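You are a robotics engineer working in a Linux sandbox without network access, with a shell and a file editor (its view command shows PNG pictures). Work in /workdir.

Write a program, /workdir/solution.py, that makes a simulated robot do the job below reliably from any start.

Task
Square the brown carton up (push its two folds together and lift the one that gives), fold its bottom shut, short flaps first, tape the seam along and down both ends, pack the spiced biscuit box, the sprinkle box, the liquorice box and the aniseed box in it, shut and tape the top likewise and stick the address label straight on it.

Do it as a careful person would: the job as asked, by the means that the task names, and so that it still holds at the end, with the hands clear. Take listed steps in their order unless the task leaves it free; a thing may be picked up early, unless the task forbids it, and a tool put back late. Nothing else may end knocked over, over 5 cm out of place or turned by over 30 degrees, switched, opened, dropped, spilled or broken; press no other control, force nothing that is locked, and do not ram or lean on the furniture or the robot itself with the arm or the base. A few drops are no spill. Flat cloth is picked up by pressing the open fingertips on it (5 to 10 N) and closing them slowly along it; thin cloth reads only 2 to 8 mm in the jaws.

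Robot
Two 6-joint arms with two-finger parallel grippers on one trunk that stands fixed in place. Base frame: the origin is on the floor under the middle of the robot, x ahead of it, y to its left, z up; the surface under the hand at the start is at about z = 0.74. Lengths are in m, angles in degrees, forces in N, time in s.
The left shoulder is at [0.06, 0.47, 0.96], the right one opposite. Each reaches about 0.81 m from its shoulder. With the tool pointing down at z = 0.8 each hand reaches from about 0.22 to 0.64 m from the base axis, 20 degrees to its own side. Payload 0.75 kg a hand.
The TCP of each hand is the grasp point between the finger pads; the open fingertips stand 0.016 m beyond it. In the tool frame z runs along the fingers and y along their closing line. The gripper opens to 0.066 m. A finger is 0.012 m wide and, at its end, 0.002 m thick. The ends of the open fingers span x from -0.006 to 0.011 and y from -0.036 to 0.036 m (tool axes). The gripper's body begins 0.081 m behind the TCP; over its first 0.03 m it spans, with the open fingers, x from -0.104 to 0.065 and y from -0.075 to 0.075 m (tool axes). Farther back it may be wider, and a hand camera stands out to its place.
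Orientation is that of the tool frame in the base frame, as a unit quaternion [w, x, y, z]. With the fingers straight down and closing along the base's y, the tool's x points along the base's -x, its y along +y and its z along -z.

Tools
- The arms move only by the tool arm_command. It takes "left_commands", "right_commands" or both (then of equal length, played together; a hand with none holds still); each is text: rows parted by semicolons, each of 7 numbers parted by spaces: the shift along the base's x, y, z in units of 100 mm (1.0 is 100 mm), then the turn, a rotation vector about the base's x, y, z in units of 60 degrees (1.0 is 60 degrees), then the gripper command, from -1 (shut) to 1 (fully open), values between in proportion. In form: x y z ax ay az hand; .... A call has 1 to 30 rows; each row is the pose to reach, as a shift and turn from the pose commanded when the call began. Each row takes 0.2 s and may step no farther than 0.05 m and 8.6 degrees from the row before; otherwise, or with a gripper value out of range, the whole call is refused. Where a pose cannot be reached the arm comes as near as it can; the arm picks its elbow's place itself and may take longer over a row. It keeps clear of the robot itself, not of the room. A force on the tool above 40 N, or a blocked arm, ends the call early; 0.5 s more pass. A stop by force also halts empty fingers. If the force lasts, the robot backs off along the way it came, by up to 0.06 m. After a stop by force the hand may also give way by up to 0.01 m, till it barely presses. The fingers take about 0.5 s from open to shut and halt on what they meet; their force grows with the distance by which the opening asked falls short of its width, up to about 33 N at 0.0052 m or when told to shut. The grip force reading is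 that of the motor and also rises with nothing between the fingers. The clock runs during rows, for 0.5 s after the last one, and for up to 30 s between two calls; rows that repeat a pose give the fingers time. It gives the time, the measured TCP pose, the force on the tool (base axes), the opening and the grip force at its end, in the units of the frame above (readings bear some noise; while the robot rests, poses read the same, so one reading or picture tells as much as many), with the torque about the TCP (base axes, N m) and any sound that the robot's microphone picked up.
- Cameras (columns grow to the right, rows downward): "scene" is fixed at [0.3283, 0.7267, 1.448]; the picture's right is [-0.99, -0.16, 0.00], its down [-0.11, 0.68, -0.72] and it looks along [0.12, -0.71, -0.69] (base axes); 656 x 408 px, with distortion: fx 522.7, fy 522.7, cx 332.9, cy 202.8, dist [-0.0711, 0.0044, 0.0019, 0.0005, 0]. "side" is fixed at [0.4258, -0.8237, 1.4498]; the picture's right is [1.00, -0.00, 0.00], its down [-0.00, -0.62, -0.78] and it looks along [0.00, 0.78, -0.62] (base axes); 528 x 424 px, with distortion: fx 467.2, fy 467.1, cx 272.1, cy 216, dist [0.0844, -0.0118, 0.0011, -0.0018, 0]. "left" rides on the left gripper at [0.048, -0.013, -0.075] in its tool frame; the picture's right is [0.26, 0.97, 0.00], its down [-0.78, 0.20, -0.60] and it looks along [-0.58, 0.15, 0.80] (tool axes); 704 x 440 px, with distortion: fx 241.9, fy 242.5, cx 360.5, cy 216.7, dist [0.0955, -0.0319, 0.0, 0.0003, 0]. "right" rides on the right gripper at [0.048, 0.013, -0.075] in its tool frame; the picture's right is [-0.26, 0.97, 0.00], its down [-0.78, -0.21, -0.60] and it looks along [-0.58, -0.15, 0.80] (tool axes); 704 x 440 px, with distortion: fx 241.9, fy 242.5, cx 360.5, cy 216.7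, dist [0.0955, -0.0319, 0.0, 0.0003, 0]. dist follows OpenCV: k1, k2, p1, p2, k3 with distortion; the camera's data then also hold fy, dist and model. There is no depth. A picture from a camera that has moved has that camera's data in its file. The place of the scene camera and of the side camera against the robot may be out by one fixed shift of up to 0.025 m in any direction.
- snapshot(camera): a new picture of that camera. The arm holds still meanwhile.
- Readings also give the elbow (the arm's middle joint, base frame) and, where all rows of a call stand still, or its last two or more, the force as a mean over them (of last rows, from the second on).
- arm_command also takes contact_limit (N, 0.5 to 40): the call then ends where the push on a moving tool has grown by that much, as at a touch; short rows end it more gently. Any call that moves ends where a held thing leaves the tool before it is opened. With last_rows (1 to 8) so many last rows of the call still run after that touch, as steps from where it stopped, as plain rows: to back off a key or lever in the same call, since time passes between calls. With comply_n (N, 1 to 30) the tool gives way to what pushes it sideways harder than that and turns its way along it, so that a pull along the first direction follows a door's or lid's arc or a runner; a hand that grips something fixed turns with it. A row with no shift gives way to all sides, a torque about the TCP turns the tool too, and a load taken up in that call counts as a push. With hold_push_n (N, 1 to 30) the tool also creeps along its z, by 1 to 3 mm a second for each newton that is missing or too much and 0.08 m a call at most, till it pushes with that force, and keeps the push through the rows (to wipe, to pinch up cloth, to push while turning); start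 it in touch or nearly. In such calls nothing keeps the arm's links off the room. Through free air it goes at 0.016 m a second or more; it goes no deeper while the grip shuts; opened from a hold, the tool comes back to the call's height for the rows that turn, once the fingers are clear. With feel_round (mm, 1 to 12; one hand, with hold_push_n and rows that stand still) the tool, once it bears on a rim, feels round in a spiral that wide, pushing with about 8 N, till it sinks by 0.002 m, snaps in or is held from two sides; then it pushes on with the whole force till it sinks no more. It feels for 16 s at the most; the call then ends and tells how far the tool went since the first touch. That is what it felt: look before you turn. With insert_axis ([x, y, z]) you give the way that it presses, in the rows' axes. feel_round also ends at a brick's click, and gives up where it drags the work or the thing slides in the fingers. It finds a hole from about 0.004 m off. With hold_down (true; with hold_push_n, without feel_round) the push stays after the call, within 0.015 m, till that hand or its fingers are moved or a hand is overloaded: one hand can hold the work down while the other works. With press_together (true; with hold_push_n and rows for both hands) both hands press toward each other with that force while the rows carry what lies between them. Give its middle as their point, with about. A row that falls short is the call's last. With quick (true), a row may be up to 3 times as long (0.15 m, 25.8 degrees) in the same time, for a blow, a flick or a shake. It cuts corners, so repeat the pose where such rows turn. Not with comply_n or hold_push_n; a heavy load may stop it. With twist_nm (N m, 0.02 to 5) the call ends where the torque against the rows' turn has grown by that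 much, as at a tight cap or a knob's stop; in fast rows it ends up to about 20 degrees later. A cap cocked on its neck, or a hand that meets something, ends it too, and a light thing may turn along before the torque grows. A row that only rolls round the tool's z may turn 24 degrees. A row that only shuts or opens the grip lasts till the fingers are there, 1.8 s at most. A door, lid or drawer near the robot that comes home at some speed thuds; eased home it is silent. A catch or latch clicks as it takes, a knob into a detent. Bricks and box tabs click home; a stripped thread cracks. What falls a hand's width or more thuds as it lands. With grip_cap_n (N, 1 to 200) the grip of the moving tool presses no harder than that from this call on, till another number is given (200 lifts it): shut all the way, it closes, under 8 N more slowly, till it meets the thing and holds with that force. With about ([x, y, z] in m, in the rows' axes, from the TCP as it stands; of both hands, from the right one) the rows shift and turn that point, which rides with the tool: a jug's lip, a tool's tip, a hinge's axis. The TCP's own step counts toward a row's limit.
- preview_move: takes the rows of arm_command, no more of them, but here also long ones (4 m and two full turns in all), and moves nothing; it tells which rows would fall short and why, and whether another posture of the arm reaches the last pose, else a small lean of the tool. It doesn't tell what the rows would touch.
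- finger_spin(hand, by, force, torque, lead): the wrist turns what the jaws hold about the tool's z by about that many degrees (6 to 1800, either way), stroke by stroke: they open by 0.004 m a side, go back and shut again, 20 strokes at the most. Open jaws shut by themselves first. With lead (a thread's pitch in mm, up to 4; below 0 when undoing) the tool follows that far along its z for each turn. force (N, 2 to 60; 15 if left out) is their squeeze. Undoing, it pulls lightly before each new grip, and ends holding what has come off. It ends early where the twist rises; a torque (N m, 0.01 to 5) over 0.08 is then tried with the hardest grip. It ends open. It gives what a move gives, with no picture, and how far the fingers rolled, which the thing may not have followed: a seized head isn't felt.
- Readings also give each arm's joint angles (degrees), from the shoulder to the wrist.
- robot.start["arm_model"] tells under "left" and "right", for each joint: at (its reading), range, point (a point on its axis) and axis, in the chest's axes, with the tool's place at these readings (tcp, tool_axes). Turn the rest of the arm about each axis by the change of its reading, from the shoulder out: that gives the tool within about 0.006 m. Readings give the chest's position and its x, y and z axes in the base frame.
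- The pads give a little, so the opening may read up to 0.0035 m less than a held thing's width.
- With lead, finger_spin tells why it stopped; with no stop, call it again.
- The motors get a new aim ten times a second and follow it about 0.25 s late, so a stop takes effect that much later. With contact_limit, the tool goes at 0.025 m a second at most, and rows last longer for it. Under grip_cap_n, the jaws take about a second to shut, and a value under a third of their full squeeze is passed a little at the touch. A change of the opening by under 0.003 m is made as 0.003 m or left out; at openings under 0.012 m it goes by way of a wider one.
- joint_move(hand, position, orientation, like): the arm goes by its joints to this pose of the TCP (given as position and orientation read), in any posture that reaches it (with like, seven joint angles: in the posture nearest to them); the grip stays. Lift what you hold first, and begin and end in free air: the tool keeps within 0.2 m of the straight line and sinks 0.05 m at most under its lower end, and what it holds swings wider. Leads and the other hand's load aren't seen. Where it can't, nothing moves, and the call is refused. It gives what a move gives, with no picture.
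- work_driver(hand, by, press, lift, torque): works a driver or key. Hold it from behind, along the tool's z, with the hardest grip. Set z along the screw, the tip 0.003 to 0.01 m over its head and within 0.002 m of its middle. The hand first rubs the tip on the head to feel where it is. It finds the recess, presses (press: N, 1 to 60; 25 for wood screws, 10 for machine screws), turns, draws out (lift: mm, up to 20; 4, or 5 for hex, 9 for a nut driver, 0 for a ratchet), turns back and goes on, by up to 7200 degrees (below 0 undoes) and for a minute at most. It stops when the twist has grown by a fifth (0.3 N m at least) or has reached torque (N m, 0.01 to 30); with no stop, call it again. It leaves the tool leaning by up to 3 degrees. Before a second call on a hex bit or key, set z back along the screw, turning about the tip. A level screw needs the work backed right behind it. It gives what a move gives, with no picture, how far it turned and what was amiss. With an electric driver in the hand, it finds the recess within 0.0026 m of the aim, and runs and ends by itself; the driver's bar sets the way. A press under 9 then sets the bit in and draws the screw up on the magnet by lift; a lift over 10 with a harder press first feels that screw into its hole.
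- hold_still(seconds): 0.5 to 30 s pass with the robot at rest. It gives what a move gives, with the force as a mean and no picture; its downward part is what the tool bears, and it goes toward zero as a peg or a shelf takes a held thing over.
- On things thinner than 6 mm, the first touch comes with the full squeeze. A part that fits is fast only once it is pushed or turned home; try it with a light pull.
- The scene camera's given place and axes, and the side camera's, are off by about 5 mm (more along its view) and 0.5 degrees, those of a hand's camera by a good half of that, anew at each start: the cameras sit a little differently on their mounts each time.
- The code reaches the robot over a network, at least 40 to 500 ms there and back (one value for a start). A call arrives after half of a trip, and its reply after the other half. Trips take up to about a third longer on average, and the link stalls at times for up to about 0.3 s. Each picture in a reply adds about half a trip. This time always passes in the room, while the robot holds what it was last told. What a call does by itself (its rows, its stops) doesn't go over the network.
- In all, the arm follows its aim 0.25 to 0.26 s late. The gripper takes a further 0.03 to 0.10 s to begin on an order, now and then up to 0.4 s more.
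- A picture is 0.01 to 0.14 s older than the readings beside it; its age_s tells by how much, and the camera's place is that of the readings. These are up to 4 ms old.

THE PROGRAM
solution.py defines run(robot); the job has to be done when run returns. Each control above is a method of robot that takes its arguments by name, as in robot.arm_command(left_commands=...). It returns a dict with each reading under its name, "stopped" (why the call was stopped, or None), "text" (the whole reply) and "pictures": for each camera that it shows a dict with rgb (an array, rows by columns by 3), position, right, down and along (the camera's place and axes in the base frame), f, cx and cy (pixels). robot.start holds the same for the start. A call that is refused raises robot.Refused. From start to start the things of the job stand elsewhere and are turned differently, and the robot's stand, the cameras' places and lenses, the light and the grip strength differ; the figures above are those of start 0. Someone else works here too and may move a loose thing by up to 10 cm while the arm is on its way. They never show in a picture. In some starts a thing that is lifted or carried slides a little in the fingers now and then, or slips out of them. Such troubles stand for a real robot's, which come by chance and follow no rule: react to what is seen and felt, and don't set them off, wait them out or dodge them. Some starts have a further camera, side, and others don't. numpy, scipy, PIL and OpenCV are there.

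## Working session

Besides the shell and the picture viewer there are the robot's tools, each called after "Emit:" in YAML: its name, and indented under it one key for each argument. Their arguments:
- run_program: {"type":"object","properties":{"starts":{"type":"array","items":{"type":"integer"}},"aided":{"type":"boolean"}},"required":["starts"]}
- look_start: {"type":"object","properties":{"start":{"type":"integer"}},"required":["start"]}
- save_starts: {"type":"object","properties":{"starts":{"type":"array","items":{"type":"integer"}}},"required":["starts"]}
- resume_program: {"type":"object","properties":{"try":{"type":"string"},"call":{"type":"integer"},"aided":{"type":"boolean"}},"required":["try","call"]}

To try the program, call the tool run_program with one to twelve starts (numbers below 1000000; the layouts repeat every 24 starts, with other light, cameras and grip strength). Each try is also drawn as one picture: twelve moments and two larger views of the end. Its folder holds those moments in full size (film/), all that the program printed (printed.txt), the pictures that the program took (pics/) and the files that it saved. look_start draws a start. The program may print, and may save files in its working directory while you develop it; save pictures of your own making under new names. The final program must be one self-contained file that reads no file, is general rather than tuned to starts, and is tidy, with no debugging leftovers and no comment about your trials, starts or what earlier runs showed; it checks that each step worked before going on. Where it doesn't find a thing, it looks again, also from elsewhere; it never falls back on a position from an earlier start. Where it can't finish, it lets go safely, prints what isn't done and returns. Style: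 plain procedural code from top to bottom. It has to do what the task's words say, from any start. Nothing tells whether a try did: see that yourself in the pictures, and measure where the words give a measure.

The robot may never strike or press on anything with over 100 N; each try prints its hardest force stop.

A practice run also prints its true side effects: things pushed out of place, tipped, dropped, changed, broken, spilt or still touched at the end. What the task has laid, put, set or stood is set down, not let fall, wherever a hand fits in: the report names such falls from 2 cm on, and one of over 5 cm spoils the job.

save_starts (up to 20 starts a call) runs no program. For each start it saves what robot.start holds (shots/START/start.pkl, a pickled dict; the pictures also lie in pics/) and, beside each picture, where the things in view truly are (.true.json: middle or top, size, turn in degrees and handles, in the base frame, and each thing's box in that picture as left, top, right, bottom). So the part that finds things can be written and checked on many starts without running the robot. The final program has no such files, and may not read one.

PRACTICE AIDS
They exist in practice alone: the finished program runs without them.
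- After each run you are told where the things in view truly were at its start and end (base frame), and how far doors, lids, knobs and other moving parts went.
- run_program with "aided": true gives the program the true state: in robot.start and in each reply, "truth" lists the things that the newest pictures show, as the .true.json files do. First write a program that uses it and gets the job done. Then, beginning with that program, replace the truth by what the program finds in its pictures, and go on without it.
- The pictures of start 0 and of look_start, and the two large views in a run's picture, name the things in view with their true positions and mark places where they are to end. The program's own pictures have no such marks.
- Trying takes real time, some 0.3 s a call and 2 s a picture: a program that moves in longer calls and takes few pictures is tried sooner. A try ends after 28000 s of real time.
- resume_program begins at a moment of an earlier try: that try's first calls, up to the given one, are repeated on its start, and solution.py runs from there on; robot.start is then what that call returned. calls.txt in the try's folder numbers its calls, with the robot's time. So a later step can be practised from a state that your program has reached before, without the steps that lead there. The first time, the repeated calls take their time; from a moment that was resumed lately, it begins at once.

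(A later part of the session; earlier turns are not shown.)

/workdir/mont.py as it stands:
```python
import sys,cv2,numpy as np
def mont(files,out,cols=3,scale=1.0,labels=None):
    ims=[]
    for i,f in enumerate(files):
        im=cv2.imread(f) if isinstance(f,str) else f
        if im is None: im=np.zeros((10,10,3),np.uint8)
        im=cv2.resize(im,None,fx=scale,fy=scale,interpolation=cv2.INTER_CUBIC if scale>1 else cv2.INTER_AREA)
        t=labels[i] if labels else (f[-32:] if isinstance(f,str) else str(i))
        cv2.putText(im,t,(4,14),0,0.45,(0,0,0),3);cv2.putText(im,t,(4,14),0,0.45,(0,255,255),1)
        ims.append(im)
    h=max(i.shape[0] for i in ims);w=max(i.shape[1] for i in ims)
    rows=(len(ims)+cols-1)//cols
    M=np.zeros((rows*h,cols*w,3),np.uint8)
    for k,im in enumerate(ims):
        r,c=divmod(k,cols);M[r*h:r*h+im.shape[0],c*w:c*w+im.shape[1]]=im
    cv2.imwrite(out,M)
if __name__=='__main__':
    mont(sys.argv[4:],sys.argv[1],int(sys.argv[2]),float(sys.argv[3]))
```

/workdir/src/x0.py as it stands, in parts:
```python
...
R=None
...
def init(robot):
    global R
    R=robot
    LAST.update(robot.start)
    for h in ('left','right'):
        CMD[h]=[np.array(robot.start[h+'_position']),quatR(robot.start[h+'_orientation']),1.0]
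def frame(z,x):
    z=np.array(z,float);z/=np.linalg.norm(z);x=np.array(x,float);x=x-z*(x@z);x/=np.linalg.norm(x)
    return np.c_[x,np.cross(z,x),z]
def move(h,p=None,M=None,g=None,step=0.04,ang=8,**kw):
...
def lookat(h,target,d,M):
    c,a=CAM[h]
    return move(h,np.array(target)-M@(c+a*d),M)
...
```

Emit:
run_program:
  starts: [8]
  aided: true

```text
start 8: the program ran to its end; ended at 14 s after 10 calls; force stops 0; side effects: none; picture: runs/004_start8/film.png
truly, at the start (base frame, m): brown carton middle [0.391, -0.021, 0.742], turned -101.0 degrees; spiced biscuit box middle [0.254, 0.337, 0.76], turned 173.0 degrees; brown carton inside top [0.348, -0.013, 0.828], turned -101.0 degrees; sprinkle box middle [0.4, 0.193, 0.76], turned 94.0 degrees; liquorice box middle [0.532, 0.165, 0.755], turned 99.0 degrees; aniseed box middle [0.564, 0.299, 0.756], turned 118.0 degrees; address label middle [0.581, -0.33, 0.815], turned -74.0 degrees; blue tape gun middle [0.358, -0.486, 0.769], turned -3.0 degrees; label feeder middle [0.606, -0.323, 0.777], turned -74.0 degrees; brown carton right top flap middle [0.44, -0.24, 0.745], turned to -0.0 degrees (shut 90.0, open 0.0); brown carton right wall middle [0.352, -0.223, 0.745], turned to 2.0 degrees (shut 90.0, open 0.0); brown carton back top flap middle [0.451, -0.206, 0.752], turned to 0.0 degrees (shut 90.0, open 0.0); brown carton back wall middle [0.359, -0.188, 0.752], turned to 178.0 degrees (shut 90.0, open 0.0); brown carton left wall middle [0.398, 0.013, 0.749], turned to 2.0 degrees (shut 90.0, open 0.0); brown carton left bottom flap middle [0.31, 0.031, 0.749], turned to 0.0 degrees (shut 90.0, open 0.0); brown carton left top flap middle [0.486, -0.004, 0.749], turned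 to 0.0 degrees (shut 90.0, open 0.0)
truly, at the end (base frame, m): brown carton middle [0.391, -0.021, 0.742], turned -101.0 degrees; spiced biscuit box middle [0.254, 0.337, 0.76], turned 173.0 degrees; brown carton inside top [0.348, -0.013, 0.828], turned -101.0 degrees; sprinkle box middle [0.4, 0.193, 0.76], turned 94.0 degrees; liquorice box middle [0.532, 0.165, 0.755], turned 99.0 degrees; aniseed box middle [0.564, 0.299, 0.756], turned 118.0 degrees; address label middle [0.581, -0.33, 0.815], turned -74.0 degrees; blue tape gun middle [0.358, -0.486, 0.769], turned -3.0 degrees; leaflet middle [0.74, 0.063, 0.873], turned -87.0 degrees; brown carton left top flap middle [0.486, -0.004, 0.749], turned to 0.0 degrees (shut 90.0, open 0.0); brown carton front top flap middle [0.483, -0.039, 0.742], turned to 0.0 degrees (shut 90.0, open 0.0); brown carton left wall middle [0.398, 0.013, 0.749], turned to 2.0 degrees (shut 90.0, open 0.0); brown carton right wall middle [0.352, -0.223, 0.745], turned to 2.0 degrees (shut 90.0, open 0.0); brown carton right top flap middle [0.44, -0.24, 0.745], turned to -0.0 degrees (shut 90.0, open 0.0); brown carton right bottom flap middle [0.264, -0.205, 0.745], turned to -0.0 degrees (shut 90.0, open 0.0); brown carton back wall middle [0.359, -0.188, 0.752], turned to 178.0 degrees (shut 90.0, open 0.0)
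truly, parts that move: brown carton right top flap turns from 90 (shut) to 0 (open) degrees: -0 at the start, -0 to -0 on the way, -0 at the end; brown carton right wall turns from 90 (shut) to 0 (open) degrees: 2 at the start, 2 to 2 on the way, 2 at the end; brown carton back top flap turns from 90 (shut) to 0 (open) degrees: 0 at the start, 0 to 0 on the way, 0 at the end; brown carton back wall turns from 90 (shut) to 0 (open) degrees: 178 at the start, 178 to 178 on the way, 178 at the end; brown carton left wall turns from 90 (shut) to 0 (open) degrees: 2 at the start, 2 to 2 on the way, 2 at the end; brown carton left bottom flap turns from 90 (shut) to 0 (open) degrees: 0 at the start, 0 to 0 on the way, 0 at the end; brown carton left top flap turns from 90 (shut) to 0 (open) degrees: 0 at the start, 0 to 0 on the way, 0 at the end; brown carton back bottom flap turns from 90 (shut) to 0 (open) degrees: 0 at the start, 0 to 0 on the way, 0 at the end
0.0, 1.0]]
time: 11.5
left_position: [0.5029, 0.1536, 1.0466]
left_orientation: [0.093, 0.147, 0.985, 0.016]
left_ft_force: [-8.0, 5.3, -4.5]
left_ft_torque: [-0.09, -0.01, 0.06]
left_grip_width: 0.066
left_finger_force: 0.1
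left_joint angles: [38.0, 35.9, 0.0, 39.7, -6.8, 96.0, 19.8]
left_elbow: [0.2371, 0.3322, 1.168]
right_position: [0.3273, -0.4504, 0.9969]
right_orientation: [-0.007, -0.002, 1.0, -0.002]
right_ft_force: [-0.5, -0.5, -3.1]
right_ft_torque: [0.05, -0.07, 0.03]
right_grip_width: 0.066
right_finger_force: 0.0
right_joint angles: [4.3, -15.1, 0.0, 118.4, -0.1, 77.7, 4.0]
right_elbow: [0.039, -0.472, 1.2649]
left joints allow a turn about the tool's z of: [190.0, -150.0]
chest position: [-0.0001, 0.0001, 0.96]
chest axes: [[1.0, 0.0, 0.0], [0.0, 1.0, 0.0], [0.0, 0.0, 1.0]]
time: 12.7
left_position: [0.5661, 0.1259, 1.0184]
left_orientation: [0.184, 0.154, 0.97, 0.032]
left_ft_force: [-5.2, 4.3, -1.8]
left_ft_torque: [-0.04, 0.08, 0.07]
left_grip_width: 0.066
left_finger_force: 0.1
left_joint angles: [38.5, 51.8, 0.0, 17.6, -13.4, 93.5, 17.6]
left_elbow: [0.2731, 0.3, 1.099]
left hand out of reach, approached as far as the arm can: row 3 (row 3: the arm is stretched; short by 0.03 m and 4.0 degrees)
right_position: [0.3275, -0.4504, 0.9972]
right_orientation: [-0.007, -0.002, 1.0, -0.002]
right_ft_force: [-0.1, -1.2, -3.7]
right_ft_torque: [0.05, -0.06, 0.06]
right_grip_width: 0.066
right_finger_force: 0.1
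right_joint angles: [4.3, -15.2, 0.0, 118.3, -0.1, 77.7, 4.0]
right_elbow: [0.039, -0.472, 1.2649]
left joints allow a turn about the tool's z of: [190.0, -150.0]
chest position: [-0.0001, 0.0001, 0.96]
chest axes: [[1.0, 0.0, 0.0], [0.0, 1.0, 0.0], [0.0, 0.0, 1.0]]
time: 14.0
left_position: [0.5663, 0.0722, 1.0045]
left_orientation: [0.341, 0.204, 0.914, 0.088]
left_ft_force: [10.2, -10.0, 1.6]
left_ft_torque: [0.05, 0.13, 0.0]
left_grip_width: 0.066
left_finger_force: 0.1
left_joint angles: [47.0, 43.8, 0.0, 42.4, -32.5, 67.6, 27.4]
left_elbow: [0.2311, 0.2869, 1.1349]
right_position: [0.3276, -0.4503, 0.9974]
right_orientation: [-0.006, -0.002, 1.0, -0.002]
right_ft_force: [0.3, -1.4, -2.9]
right_ft_torque: [0.03, -0.05, 0.04]
right_grip_width: 0.066
right_finger_force: 0.1
right_joint angles: [4.3, -15.2, 0.0, 118.3, -0.1, 77.7, 4.0]
right_elbow: [0.039, -0.472, 1.2649]
left joints allow a turn about the tool's z of: [200.0, -140.0]
chest position: [-0.0001, 0.0001, 0.96]
chest axes: [[1.0, 0.0, 0.0], [0.0, 1.0, 0.0], [0.0, 0.0, 1.0]]
```

```bash
cd /workdir; ls runs/004_start8 runs/004_start8/*/; cat runs/004_start8/calls.txt | cut -c1-200; head -c 3500 runs/004_start8/printed.txt; grep -n "out of reach" runs/004_start8/printed.txt
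```

```text
runs/004_start8:
calls.txt
film
film.png
pics
printed.txt
solution.py

runs/004_start8/film/:
00_0s.png
01_0s.png
02_6s.png
03_6s.png
04_6s.png
05_6s.png
06_11s.png
07_11s.png
08_11s.png
09_11s.png
10_14s.png
11_14s.png

runs/004_start8/pics/:
000_left.json
000_left.png
000_right.json
000_right.png
000_scene.json
000_scene.png
000_side.json
000_side.png
002_right.json
002_right.png
1 1.0 s arm_command
2 1.1 s snapshot
3 3.0 s arm_command
4 4.2 s arm_command
5 6.0 s arm_command
6 7.8 s arm_command
7 9.8 s arm_command
8 11.5 s arm_command
9 12.7 s arm_command
10 14.0 s arm_command
['Refused', '__class__', '__delattr__', '__dict__', '__dir__', '__doc__', '__eq__', '__firstlineno__', '__format__', '__ge__', '__getattr__', '__getattribute__', '__getstate__', '__gt__', '__hash__', '__init__', '__init_subclass__', '__le__', '__lt__', '__module__', '__ne__', '__new__', '__reduce__', '__reduce_ex__', '__repr__', '__setattr__', '__sizeof__', '__static_attributes__', '__str__', '__subclasshook__', '__weakref__', '_answer', '_n', 'start']
[{"name": "brown carton", "centre": [0.391, -0.021, 0.742], "size": [0.24, 0.101, 0.004], "yaw": -101.0, "tilt": 0, "foot_top_z": [0.74, 0.743]}, {"name": "spiced biscuit box", "centre": [0.254, 0.337, 0.76], "size": [0.14, 0.055, 0.04], "yaw": 173.0, "tilt": 0, "foot_top_z": [0.74, 0.78]}, {"name":
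time: 1.0
left_position: [0.4129, 0.3036, 1.0209]
left_orientation: [-0.01, 0.001, 1.0, 0.007]
left_ft_force: [-1.4, 1.0, -0.6]
left_ft_torque: [-0.05, 0.0, -0.04]
left_grip_width: 0.066
left_finger_force: 0.0
left_joint angles: [25.3, 7.2, 0.0, 88.5, -0.2, 85.8, 25.2]
left_elbow: [0.147, 0.4289, 1.25]
right_position: [0.3321, -0.4513, 0.9833]
right_orientation: [0.0, -0.001, 1.0, -0.001]
right_ft_force: [4.7, 0.3, 1.0]
right_ft_torque: [-0.01, 0.06, 0.09]
right_grip_width: 0.066
right_finger_force: 0.0
right_joint angles: [4.0, -14.1, 0.0, 120.1, -0.1, 74.1, 3.9]
right_elbow: [0.0449, -0.471, 1.2651]
right joints allow a turn about the tool's z of: [170.0, -180.0]
chest position: [-0.0001, 0.0001, 0.96]
chest axes: [[1.0, 0.0, 0.0], [0.0, 1.0, 0.0], [0.0, 0.0, 1.0]]
dict_keys(['stopped', 'text', 'time', 'left_position', 'left_orientation', 'left_ft_force', 'left_ft_torque', 'left_grip_width', 'left_finger_force', 'left_joint angles', 'left_elbow', 'right_position', 'right_orientation', 'right_ft_force', 'right_ft_torque', 'right_grip_width', 'right_finger_force', 'right_joint angles', 'right_elbow', "right joints allow a turn about the tool's z of", 'chest position', 'chest axes', 'truth', 'pictures'])
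dict_keys([])
['brown carton', 'spiced biscuit box', 'brown carton inside', 'sprinkle box', 'liquorice box', 'aniseed box', 'address label', 'blue tape gun', 'brown carton right wall', 'brown carton right top flap', 'brown carton back wall', 'brown carton back top flap', 'label feeder', 'brown carton back bottom flap', 'brown carton left wall', 'brown carton left bottom flap']
taken dict_keys(['stopped', 'text', 'taken', 'truth', 'pictures'])
time: 3.0
left_position: [0.413, 0.3036, 1.021]
left_orientation: [-0.01, 0.001, 1.0, 0.007]
left_ft_force: [-1.2, 1.6, -1.1]
left_ft_torque: [-0.07, -0.02, -0.04]
left_grip_width: 0.066
left_finger_force: 0.0
left_joint angles: [25.3, 7.2, 0.0, 88.4, -0.2, 85.8, 25.2]
left_elbow: [0.147, 0.4289, 1.25]
right_position: [0.435, -0.4764, 0.8409]
right_orientation: [-0.145, -0.002, 0.989, 0.001]
right_ft_force: [-5.8, -0.2, 0.5]
right_ft_torque: [0.02, -0.03, -0.09]
right_grip_width: 0.066
right_finger_force: 0.1
right_joint angles: [-0.9, 26.2, 0.0, 98.5, -0.2, 72.1, -1.0]
right_elbow: [0.246, -0.473, 1.203]
right joints allow a turn about the tool's z of: [170.0, -170.0]
chest position: [-0.0001, 0.0001, 0.96]
chest axes: [[1.0, 0.0, 0.0], [0.0, 1.0, 0.0], [0.0, 0.0, 1.0]]
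time: 4.2
left_position: [0.413, 0.3036, 1.0211]
left_orientation: [-0.01, 0.001, 1.0, 0.007]
left_ft_force: [-1.2, 0.2, -0.7]
left_ft_torque: [-0.09, -0.04, -0.04]
left_grip_width: 0.066
left_finger_force: 0.1
left_joint angles: [25.3, 7.2, 0.0, 88.4, -0.2, 85.8, 25.3]
left_elbow: [0.147,136:left hand out of reach, approached as far as the arm can: row 3 (row 3: the arm is stretched; short by 0.03 m and 4.0 degrees)
```

```bash
cd /workdir; python3 - <<'E'
s=open('src/x0.py').read()
s=s[:s.index('def run')]
open('src/xlib.py','w').write(s)
open('solution.py','w').write(s+'''
def snap(h):
    R.hold_still(seconds=0.5)
    r=R.snapshot(camera=h); print(r['taken'])
def run(robot):
    init(robot)
    r=move('right',[0.33,-0.45,0.98],frame([0,0,-1],[-1,0,0]),g=1)
    r=lookat('right',[0.45,-0.49,0.79],0.16,frame([-0.6,0,-1],[-1,0,0]));snap('right')
    r=lookat('right',[0.36,-0.49,0.77],0.26,frame([-0.7,0,-1],[-1,0,0]));snap('right')
    r=move('right',[0.40,-0.49,0.95],frame([0,0,-1],[0,1,0]))
    r=move('right',[0.49,-0.56,0.80],frame([0,0.3,-1],[0,-1,0])@Rot.from_euler('z',1,degrees=True).as_matrix()) if 0 else None
    r=move('right',[0.50,-0.43,0.83],frame([0,0,-1],[0,1,0]));snap('right')
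    r=move('right',[0.45,-0.49,0.95],frame([0,0,-1],[-1,0,0]))
    r=move('right',[0.50,-0.49,0.83],frame([0,0,-1],[-1,0,0]));snap('right')
    r=move('right',[0.45,-0.49,0.95],frame([0,0,-1],[0,-1,0]))
    r=move('right',[0.49,-0.55,0.80],frame([0,0,-1],[0,-1,0]));snap('right')
    r=move('right',[0.49,-0.55,0.9],frame([0,0,-1],[0,-1,0]))
    r=move('right',[0.45,-0.45,0.95],frame([0,0,-1],[-1,0,0]))
    r=lookat('right',[0.58,-0.33,0.80],0.18,frame([0,0,-1],[-1,-0.3,0]));snap('right')
    r=move('right',[0.50,-0.35,0.82],frame([0.8,0.2,-1],[-1,-0.3,0]));snap('right')
    r=move('right',[0.33,-0.45,1.0],frame([0,0,-1],[-1,0,0]))
    # board
    r=move('left',[0.55,0.15,1.05],frame([0.3,0,-1],[-1,0.3,0]));snap('left')
    r=move('left',[0.63,0.15,1.0],frame([1,0,-1],[-1,0.3,0]));snap('left')
    r=move('left',[0.63,0.05,0.95],frame([1,-0.3,-0.6],[-1,0.3,0]));snap('left')
    r=move('left',[0.61,0.05,0.86],frame([1,-0.3,-0.6],[-1,0.3,0]));snap('left')
    r=move('left',[0.63,0.14,0.86],frame([1,-0.3,-0.6],[-1,0.3,0]));snap('left')
''')
E
```

```text
(no output)
```

Emit:
run_program:
  starts: [8]

```text
start 8: the program ran to its end; ended at 48 s after 43 calls; force stops 0; side effects: none; picture: runs/005_start8/film.png
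truly, at the start (base frame, m): brown carton middle [0.391, -0.021, 0.742], turned -101.0 degrees; spiced biscuit box middle [0.254, 0.337, 0.76], turned 173.0 degrees; brown carton inside top [0.348, -0.013, 0.828], turned -101.0 degrees; sprinkle box middle [0.4, 0.193, 0.76], turned 94.0 degrees; liquorice box middle [0.532, 0.165, 0.755], turned 99.0 degrees; aniseed box middle [0.564, 0.299, 0.756], turned 118.0 degrees; address label middle [0.581, -0.33, 0.815], turned -74.0 degrees; blue tape gun middle [0.358, -0.486, 0.769], turned -3.0 degrees; label feeder middle [0.606, -0.323, 0.777], turned -74.0 degrees; brown carton right top flap middle [0.44, -0.24, 0.745], turned to -0.0 degrees (shut 90.0, open 0.0); brown carton right wall middle [0.352, -0.223, 0.745], turned to 2.0 degrees (shut 90.0, open 0.0); brown carton back top flap middle [0.451, -0.206, 0.752], turned to 0.0 degrees (shut 90.0, open 0.0); brown carton back wall middle [0.359, -0.188, 0.752], turned to 178.0 degrees (shut 90.0, open 0.0); brown carton left wall middle [0.398, 0.013, 0.749], turned to 2.0 degrees (shut 90.0, open 0.0); brown carton left bottom flap middle [0.31, 0.031, 0.749], turned to 0.0 degrees (shut 90.0, open 0.0); brown carton left top flap middle [0.486, -0.004, 0.749], turned to 0.0 degrees (shut 90.0, open 0.0)
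truly, at the end (base frame, m): brown carton middle [0.391, -0.021, 0.742], turned -101.0 degrees; spiced biscuit box middle [0.254, 0.337, 0.76], turned 173.0 degrees; brown carton inside top [0.348, -0.013, 0.828], turned -101.0 degrees; sprinkle box middle [0.4, 0.193, 0.76], turned 94.0 degrees; liquorice box middle [0.532, 0.165, 0.755], turned 99.0 degrees; aniseed box middle [0.564, 0.299, 0.756], turned 118.0 degrees; address label middle [0.581, -0.33, 0.815], turned -74.0 degrees; label feeder middle [0.606, -0.323, 0.777], turned -74.0 degrees; leaflet middle [0.74, 0.063, 0.873], turned -87.0 degrees; brown carton right top flap middle [0.44, -0.24, 0.745], turned to -0.0 degrees (shut 90.0, open 0.0); brown carton back top flap middle [0.451, -0.206, 0.752], turned to 0.0 degrees (shut 90.0, open 0.0); blue tape gun middle [0.358, -0.486, 0.769], turned -3.0 degrees; brown carton back wall middle [0.359, -0.188, 0.752], turned to 178.0 degrees (shut 90.0, open 0.0); brown carton left top flap middle [0.486, -0.004, 0.749], turned to 0.0 degrees (shut 90.0, open 0.0); brown carton front top flap middle [0.483, -0.039, 0.742], turned to 0.0 degrees (shut 90.0, open 0.0); brown carton left wall middle [0.398, 0.013, 0.749], turned to 2.0 degrees (shut 90.0, open 0.0)
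truly, parts that move: brown carton right top flap turns from 90 (shut) to 0 (open) degrees: -0 at the start, -0 to -0 on the way, -0 at the end; brown carton right wall turns from 90 (shut) to 0 (open) degrees: 2 at the start, 2 to 2 on the way, 2 at the end; brown carton back top flap turns from 90 (shut) to 0 (open) degrees: 0 at the start, 0 to 0 on the way, 0 at the end; brown carton back wall turns from 90 (shut) to 0 (open) degrees: 178 at the start, 178 to 178 on the way, 178 at the end; brown carton left wall turns from 90 (shut) to 0 (open) degrees: 2 at the start, 2 to 2 on the way, 2 at the end; brown carton left bottom flap turns from 90 (shut) to 0 (open) degrees: 0 at the start, 0 to 0 on the way, 0 at the end; brown carton left top flap turns from 90 (shut) to 0 (open) degrees: 0 at the start, 0 to 0 on the way, 0 at the end; brown carton back bottom flap turns from 90 (shut) to 0 (open) degrees: 0 at the start, 0 to 0 on the way, 0 at the end
```

```bash
cd /workdir; d=runs/005_start8/pics; ls $d | grep png | tr '\n' ' '; python3 mont.py v/a.png 3 0.9 $(ls $d/*right.png | tail -n +2); python3 mont.py v/b.png 3 0.9 $(ls $d/*left.png | tail -n +2)
```

```text
000_left.png 000_right.png 000_scene.png 000_side.png 004_right.png 008_right.png 013_right.png 018_right.png 023_right.png 029_right.png 033_right.png 037_left.png 041_left.png 044_left.png 048_left.png 051_left.png 
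```

View /workdir/v/a.png

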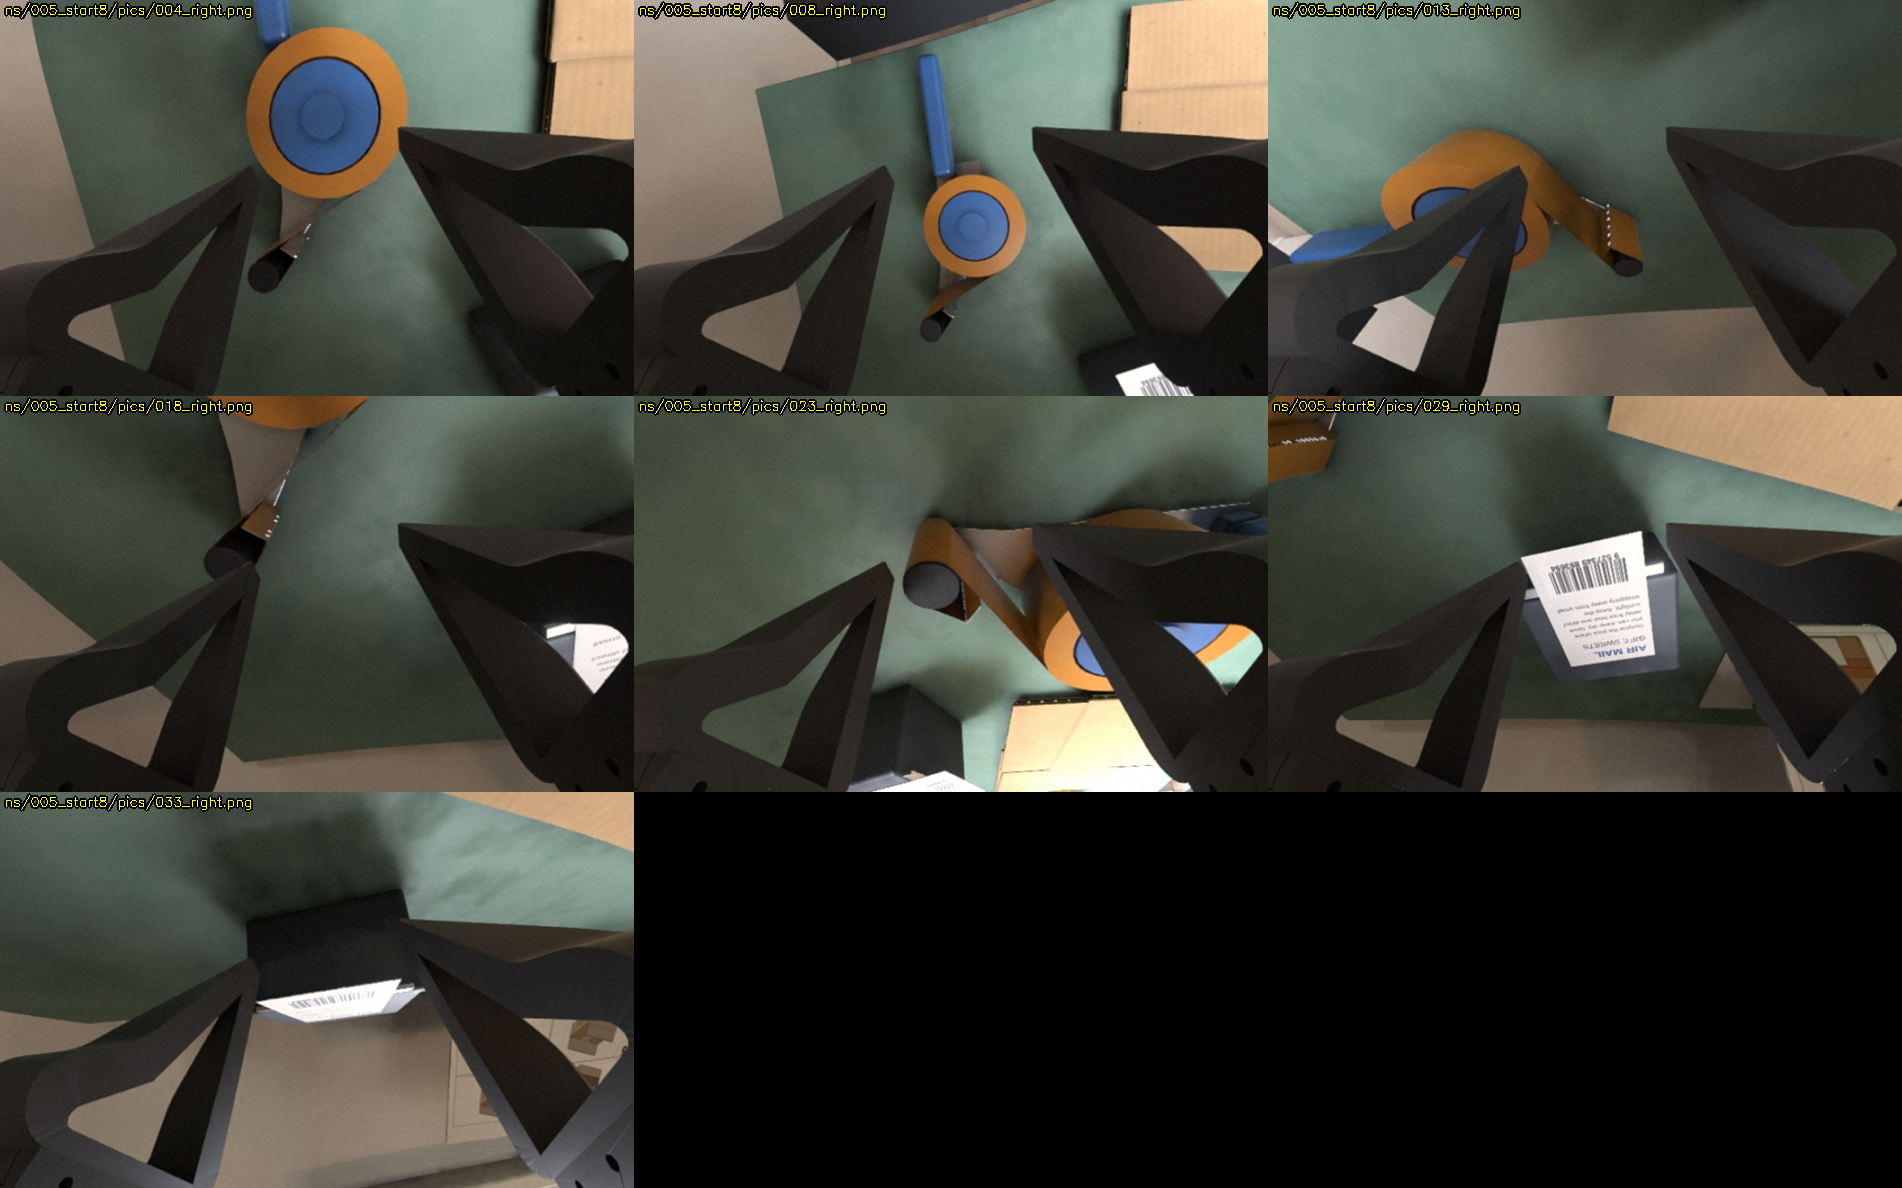

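View /workdir/v/b.png

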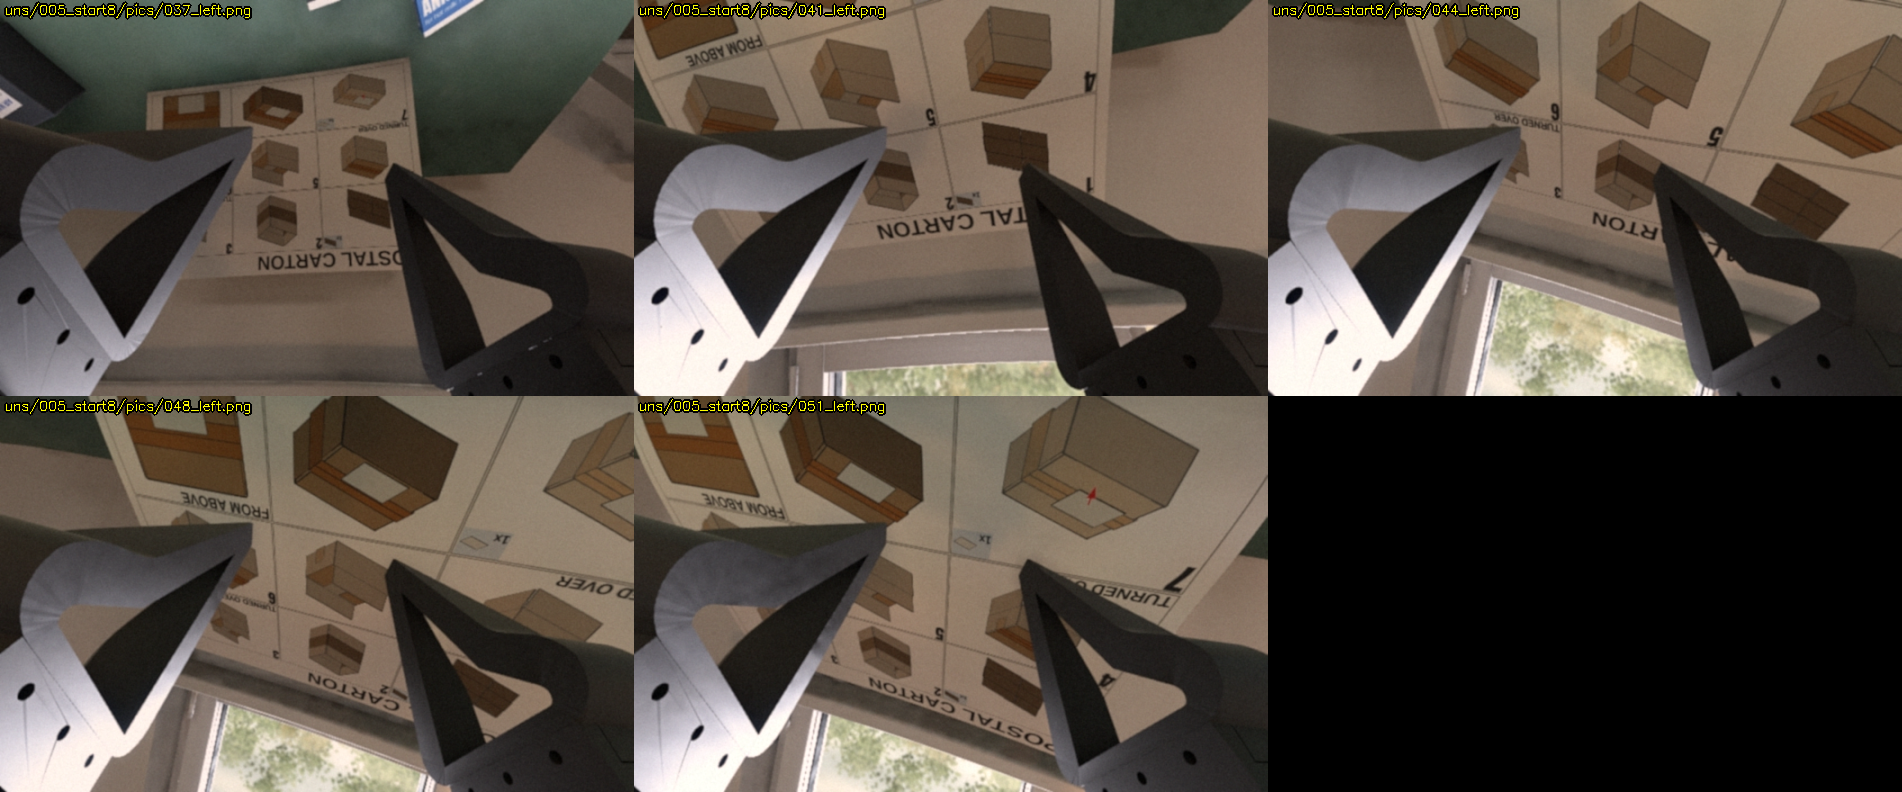

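```bash
cd /workdir; python3 - <<'E'
import cv2
from mont import mont
d='runs/005_start8/pics/'
def crop(f,x0,y0,w,h,s): 
    im=cv2.imread(d+f)[y0:y0+h,x0:x0+w]
    im=(255*(im/255.)**0.6).astype('uint8')
    return cv2.resize(im,None,fx=s,fy=s,interpolation=cv2.INTER_CUBIC)
mont([crop('004_right.png',240,170,180,170,4),crop('013_right.png',260,150,180,170,4),crop('018_right.png',200,30,180,170,4),crop('023_right.png',280,110,180,170,4)],'v/a.png',2)
def rot(f,x0,y0,w,h,s): return cv2.rotate(crop(f,x0,y0,w,h,s),cv2.ROTATE_180)
mont([rot('041_left.png',0,0,540,270,1.7),rot('044_left.png',164,0,540,270,1.7),rot('048_left.png',100,0,540,270,1.7),rot('051_left.png',100,0,540,270,1.7)],'v/b.png',2)
E
```

```text
(no output)
```

View /workdir/v/a.png

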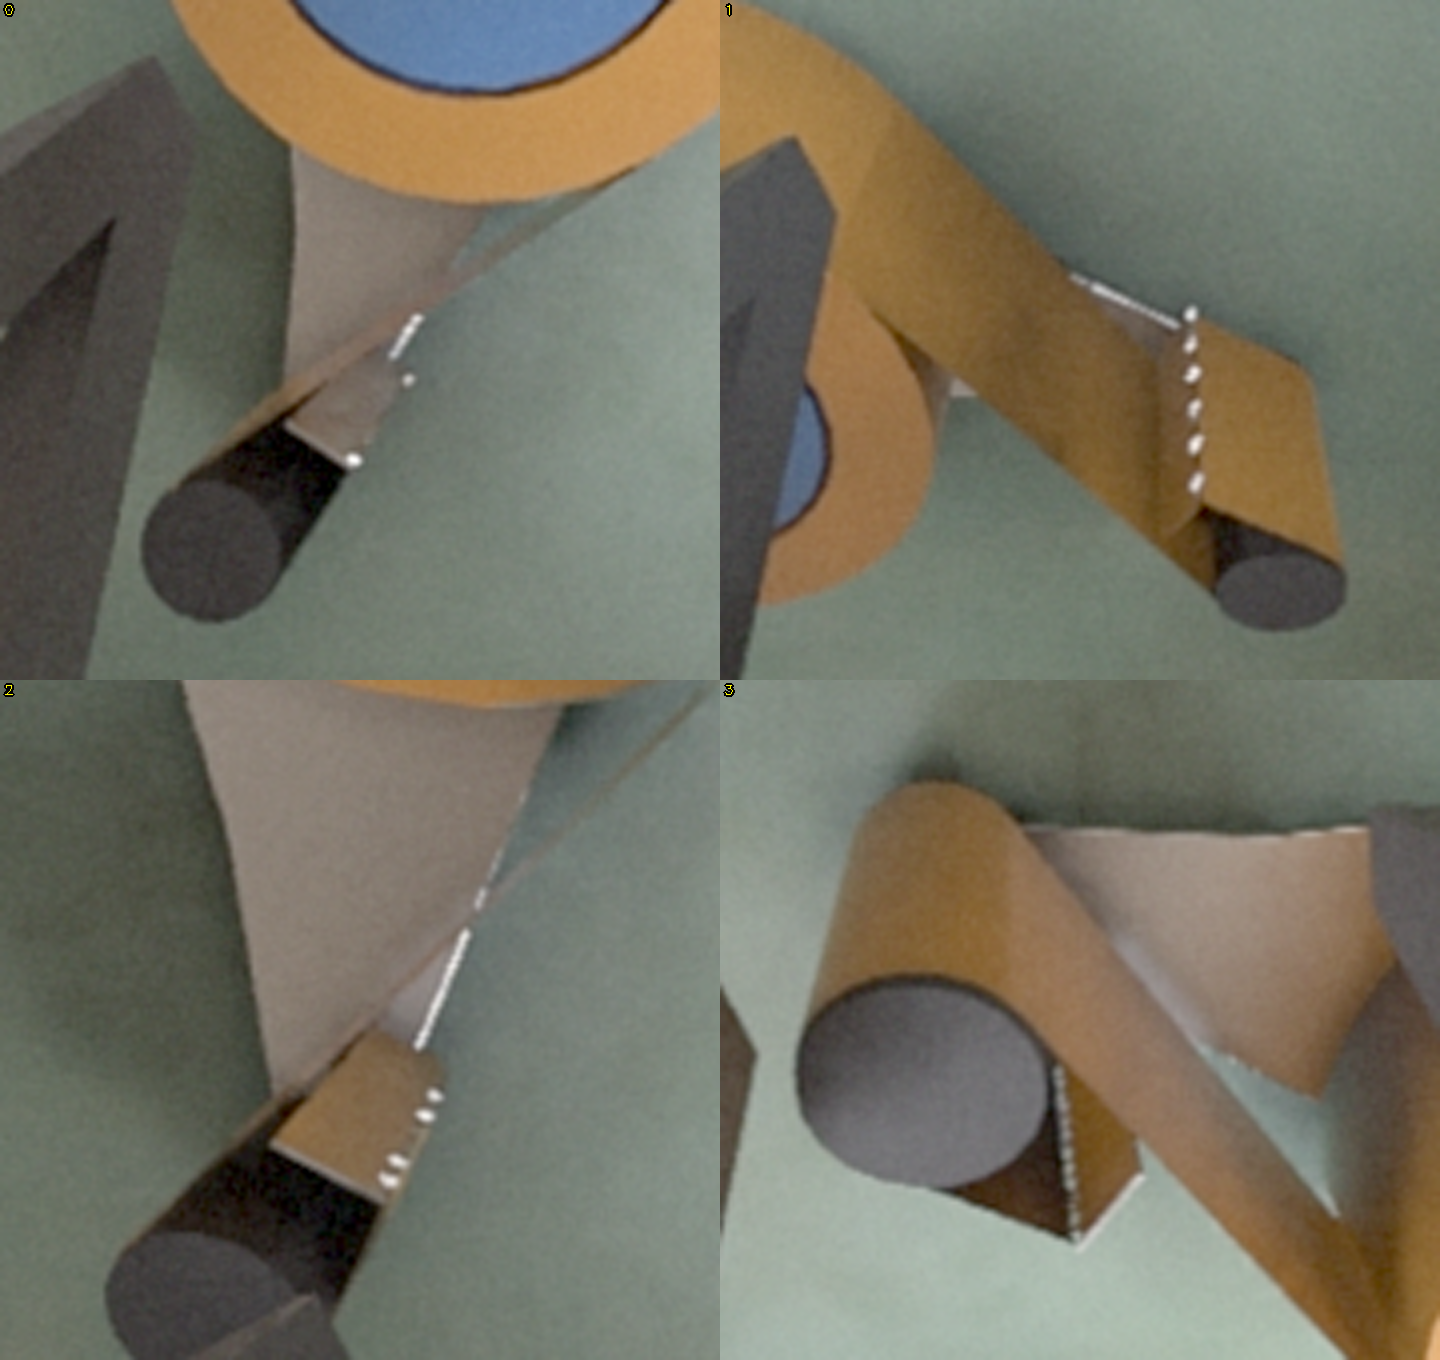

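View /workdir/v/b.png

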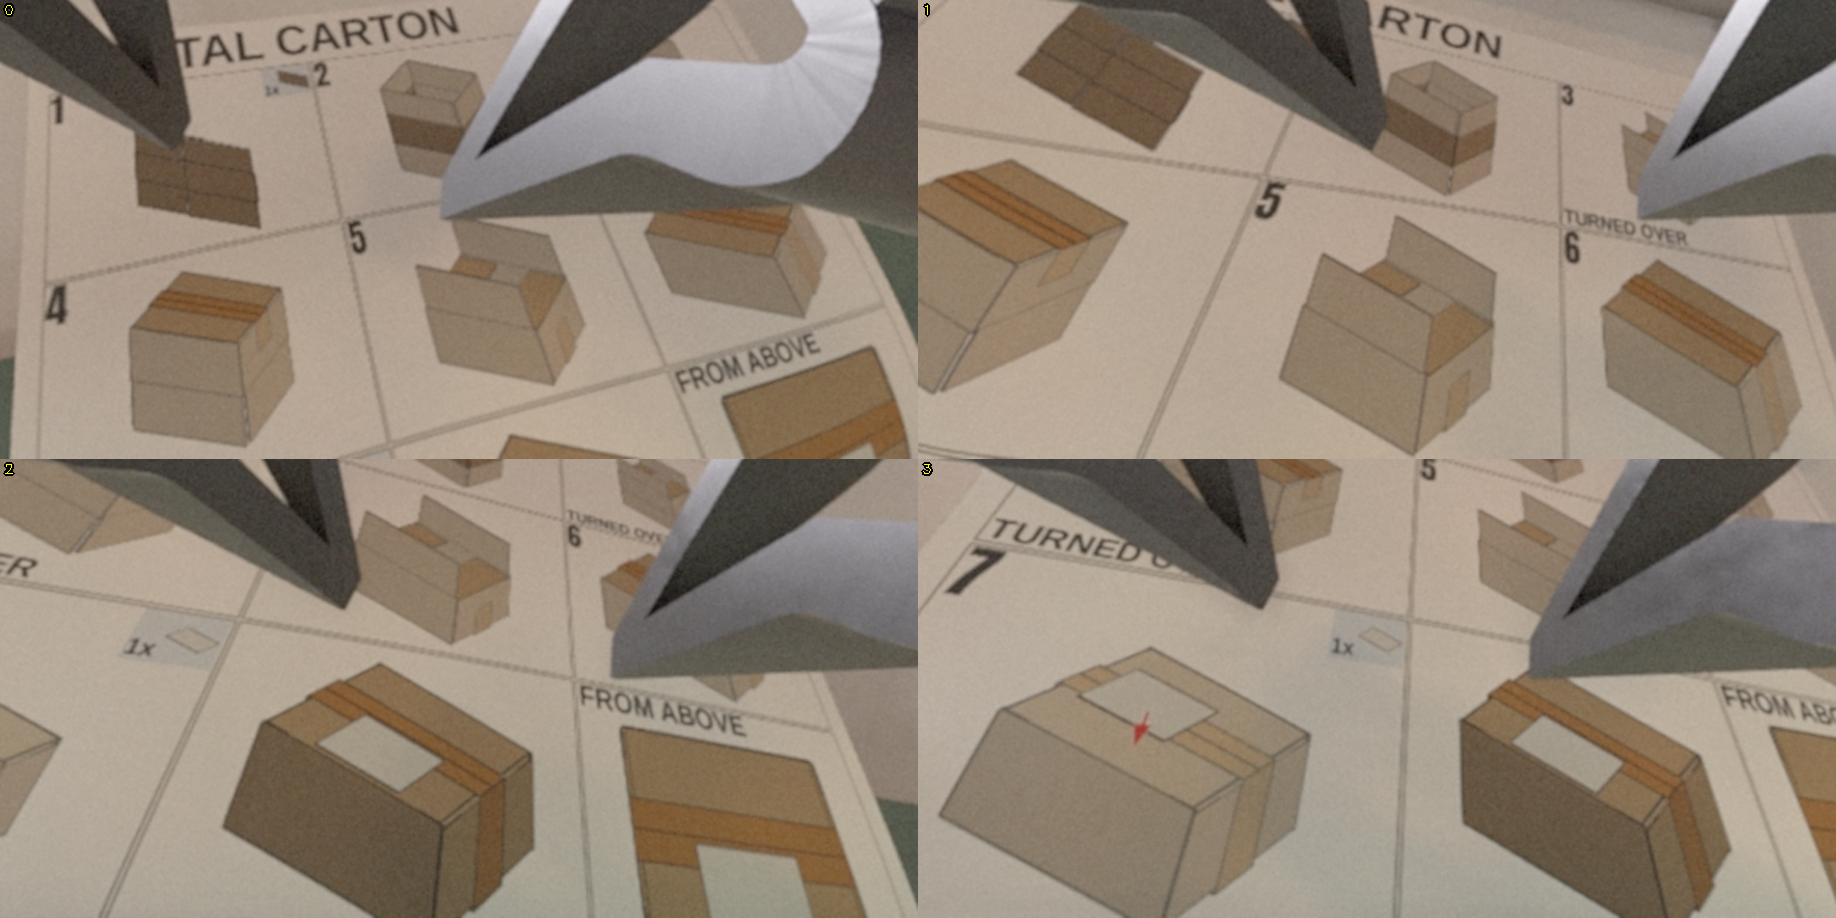

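```bash
cd /workdir; cat > src/kin.py <<'E'
import numpy as np
import cv2
from scipy.spatial.transform import Rotation as Rot

UP = np.array([0.0, 0.0, 1.0])
TABLE = 0.74
SHOULDER = {'left': np.array([0.06, 0.47, 0.96]), 'right': np.array([0.06, -0.47, 0.96])}
MIRROR = {'left': -1.0, 'right': 1.0}
JOINT_LO = np.array([-175.0, -104.0, 2.0, -175.0, -105.0, -175.0])
JOINT_HI = np.array([175.0, 70.0, 178.0, 175.0, 126.0, 175.0])


def unit(v):
    v = np.asarray(v, float)
    return v / np.linalg.norm(v)


def rot(axis, deg):
    return cv2.Rodrigues(unit(axis) * np.radians(deg))[0]


def rotvec(M):
    return np.degrees(Rot.from_matrix(M).as_rotvec())


def from_quat(q):
    return Rot.from_quat([q[1], q[2], q[3], q[0]]).as_matrix()


def to_quat(M):
    return np.roll(Rot.from_matrix(M).as_quat(), 1)


def frame(z, x=None, y=None):
    z = unit(z)
    if x is None:
        x = np.cross(y, z)
    x = unit(np.asarray(x, float) - z * np.dot(x, z))
    return np.column_stack([x, np.cross(z, x), z])


def pose(p, M=None):
    T = np.eye(4)
    T[:3, 3] = p
    if M is not None:
        T[:3, :3] = M
    return T


def inv(T):
    return pose(-T[:3, :3].T @ T[:3, 3], T[:3, :3].T)


def at(T, p):
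    return np.asarray(p, float) @ T[:3, :3].T + T[:3, 3]


def between(A, B, s):
    turn = cv2.Rodrigues(np.radians(rotvec(B[:3, :3] @ A[:3, :3].T)) * s)[0]
    return pose(A[:3, 3] + s * (B[:3, 3] - A[:3, 3]), turn @ A[:3, :3])


def rx(a):
    c, s = np.cos(a), np.sin(a)
    return np.array([[1, 0, 0], [0, c, -s], [0, s, c]])


def ry(a):
    c, s = np.cos(a), np.sin(a)
    return np.array([[c, 0, s], [0, 1, 0], [-s, 0, c]])


def rz(a):
    c, s = np.cos(a), np.sin(a)
    return np.array([[c, -s, 0], [s, c, 0], [0, 0, 1]])


TOOL_IN_FLANGE = np.array([[0, 0, 1.0], [0, 1, 0], [-1, 0, 0]])
UPPER_ARM = np.array([0.05955, 0, 0.3])
FOREARM, HAND = 0.3, 0.2


def fk(h, q, chain=False):
    m = MIRROR[h]
    a = np.radians(q)
    R2 = rz(m * a[0]) @ ry(a[1])
    elbow = SHOULDER[h] + R2 @ UPPER_ARM
    R3 = R2 @ ry(a[2] - np.pi / 2)
    wrist = elbow + R3[:, 0] * FOREARM
    R6 = R3 @ rx(m * a[3]) @ ry(a[4]) @ rx(m * a[5])
    T = pose(wrist + R6[:, 0] * HAND, R6 @ TOOL_IN_FLANGE)
    return (T, elbow, wrist) if chain else T


def ik(h, T):
    """Joint solutions (elbow up, facing forward), the usual wrist posture first."""
    m = MIRROR[h]
    w = T[:3, 3] - T[:3, 2] * HAND - SHOULDER[h]
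    d, r, l1 = np.linalg.norm(w), np.hypot(w[0], w[1]), np.linalg.norm(UPPER_ARM)
    if not 0.1 < d < l1 + FOREARM - 0.002:
        return []
    yaw = np.arctan2(w[1], w[0])
    rise = np.arctan2(w[2], r) + np.arccos((l1 * l1 + d * d - FOREARM ** 2) / (2 * l1 * d))
    q2 = np.arctan2(UPPER_ARM[2], UPPER_ARM[0]) - rise
    pitch = -np.arctan2(w[2] - l1 * np.sin(rise), r - l1 * np.cos(rise))
    W = (rz(yaw) @ ry(pitch)).T @ T[:3, :3] @ TOOL_IN_FLANGE.T
    out = []
    for s in (1, -1):
        q5 = s * np.arccos(np.clip(W[0, 0], -1, 1))
        q4 = np.arctan2(s * W[1, 0], -s * W[2, 0])
        q6 = np.arctan2(s * W[0, 1], s * W[0, 2])
        q = np.degrees([m * yaw, q2, pitch - q2 + np.pi / 2, m * q4, q5, m * q6])
        if np.all(q > JOINT_LO) and np.all(q < JOINT_HI):
            out.append(q)
    return out
E
python3 - <<'E'
import sys; sys.path.insert(0,'src')
from kin import *
import re
for blk in open('runs/004_start8/printed.txt').read().split('time:')[1:]:
    for h in ('left','right'):
        g=lambda k: np.array(eval(re.search(h+'_'+k+r': (.*)',blk).group(1)))
        q=np.delete(g('joint angles'),2); T=fk(h,q); Tm=pose(g('position'),from_quat(g('orientation')))
        print(h,q,np.round((T-Tm)[:3,3]*1000,1),np.round(rotvec(T[:3,:3]@Tm[:3,:3].T),1),np.round(ik(h,Tm)[0]-q,1))
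E
```

```text
left [25.3  7.2 88.5 -0.2 85.8 25.2] [-0.   0.4 -0.5] [ 0.   0.1 -0. ] [ 0.1 -0.1 -0.  -0.  -0.   0.1]
right [ 4.000e+00 -1.410e+01  1.201e+02 -1.000e-01  7.410e+01  3.900e+00] [-0.  -0.  -0.5] [0.  0.1 0. ] [ 0.  -0.1 -0.  -0.   0.   0. ]
left [25.3  7.2 88.4 -0.2 85.8 25.2] [ 0.2  0.2 -0. ] [-0.  0. -0.] [ 0.1 -0.   0.  -0.  -0.   0.1]
right [-0.9 26.2 98.5 -0.2 72.1 -1. ] [-0.3 -0.2 -0.3] [-0.   0.1 -0. ] [ 0.  -0.1 -0.   0.  -0.1 -0. ]
left [25.3  7.2 88.4 -0.2 85.8 25.3] [ 0.2  0.2 -0.1] [-0.   0.   0.1] [ 0.1 -0.   0.  -0.  -0.  -0. ]
right [2.000e-01 1.210e+01 1.076e+02 1.000e-01 8.660e+01 1.000e-01] [-0.2  0.4 -0.1] [0.  0.1 0.1] [-0. -0. -0. -0. -0.  0.]
left [25.4  7.2 88.4 -0.2 85.8 25.3] [-0.1 -0.3 -0.2] [-0.  0. -0.] [-0. -0. -0. -0.  0. -0.]
right [16.2 30.5 83.7  0.3 66.7 -0.2] [-0.5 -0.4 -0.5] [-0.1  0.2  0.1] [ 0.  -0.1  0.   0.1 -0.2  0.1]
left [25.4  7.2 88.4 -0.2 85.8 25.3] [-0.2 -0.3 -0.2] [-0.  0. -0.] [-0. -0. -0. -0.  0. -0.]
right [  1.4  19.7 115.6  42.9  30.8 -78.4] [-0.5  0.4 -0.3] [0.1 0.1 0.1] [-0.  -0.  -0.  -0.1 -0.1  0.1]
left [38.  35.9 39.7 -6.8 96.  19.8] [-0.   0.3 -0.4] [-0.   0.1 -0. ] [ 0.   0.  -0.1 -0.1  0.   0. ]
right [ 4.300e+00 -1.510e+01  1.184e+02 -1.000e-01  7.770e+01  4.000e+00] [-0.2  0.1 -0.7] [0.1 0.2 0.1] [ 0.  -0.1 -0.  -0.1 -0.   0.1]Traceback (most recent call last):
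  File "<stdin>", line 8, in <module>
IndexError: list index out of range
```

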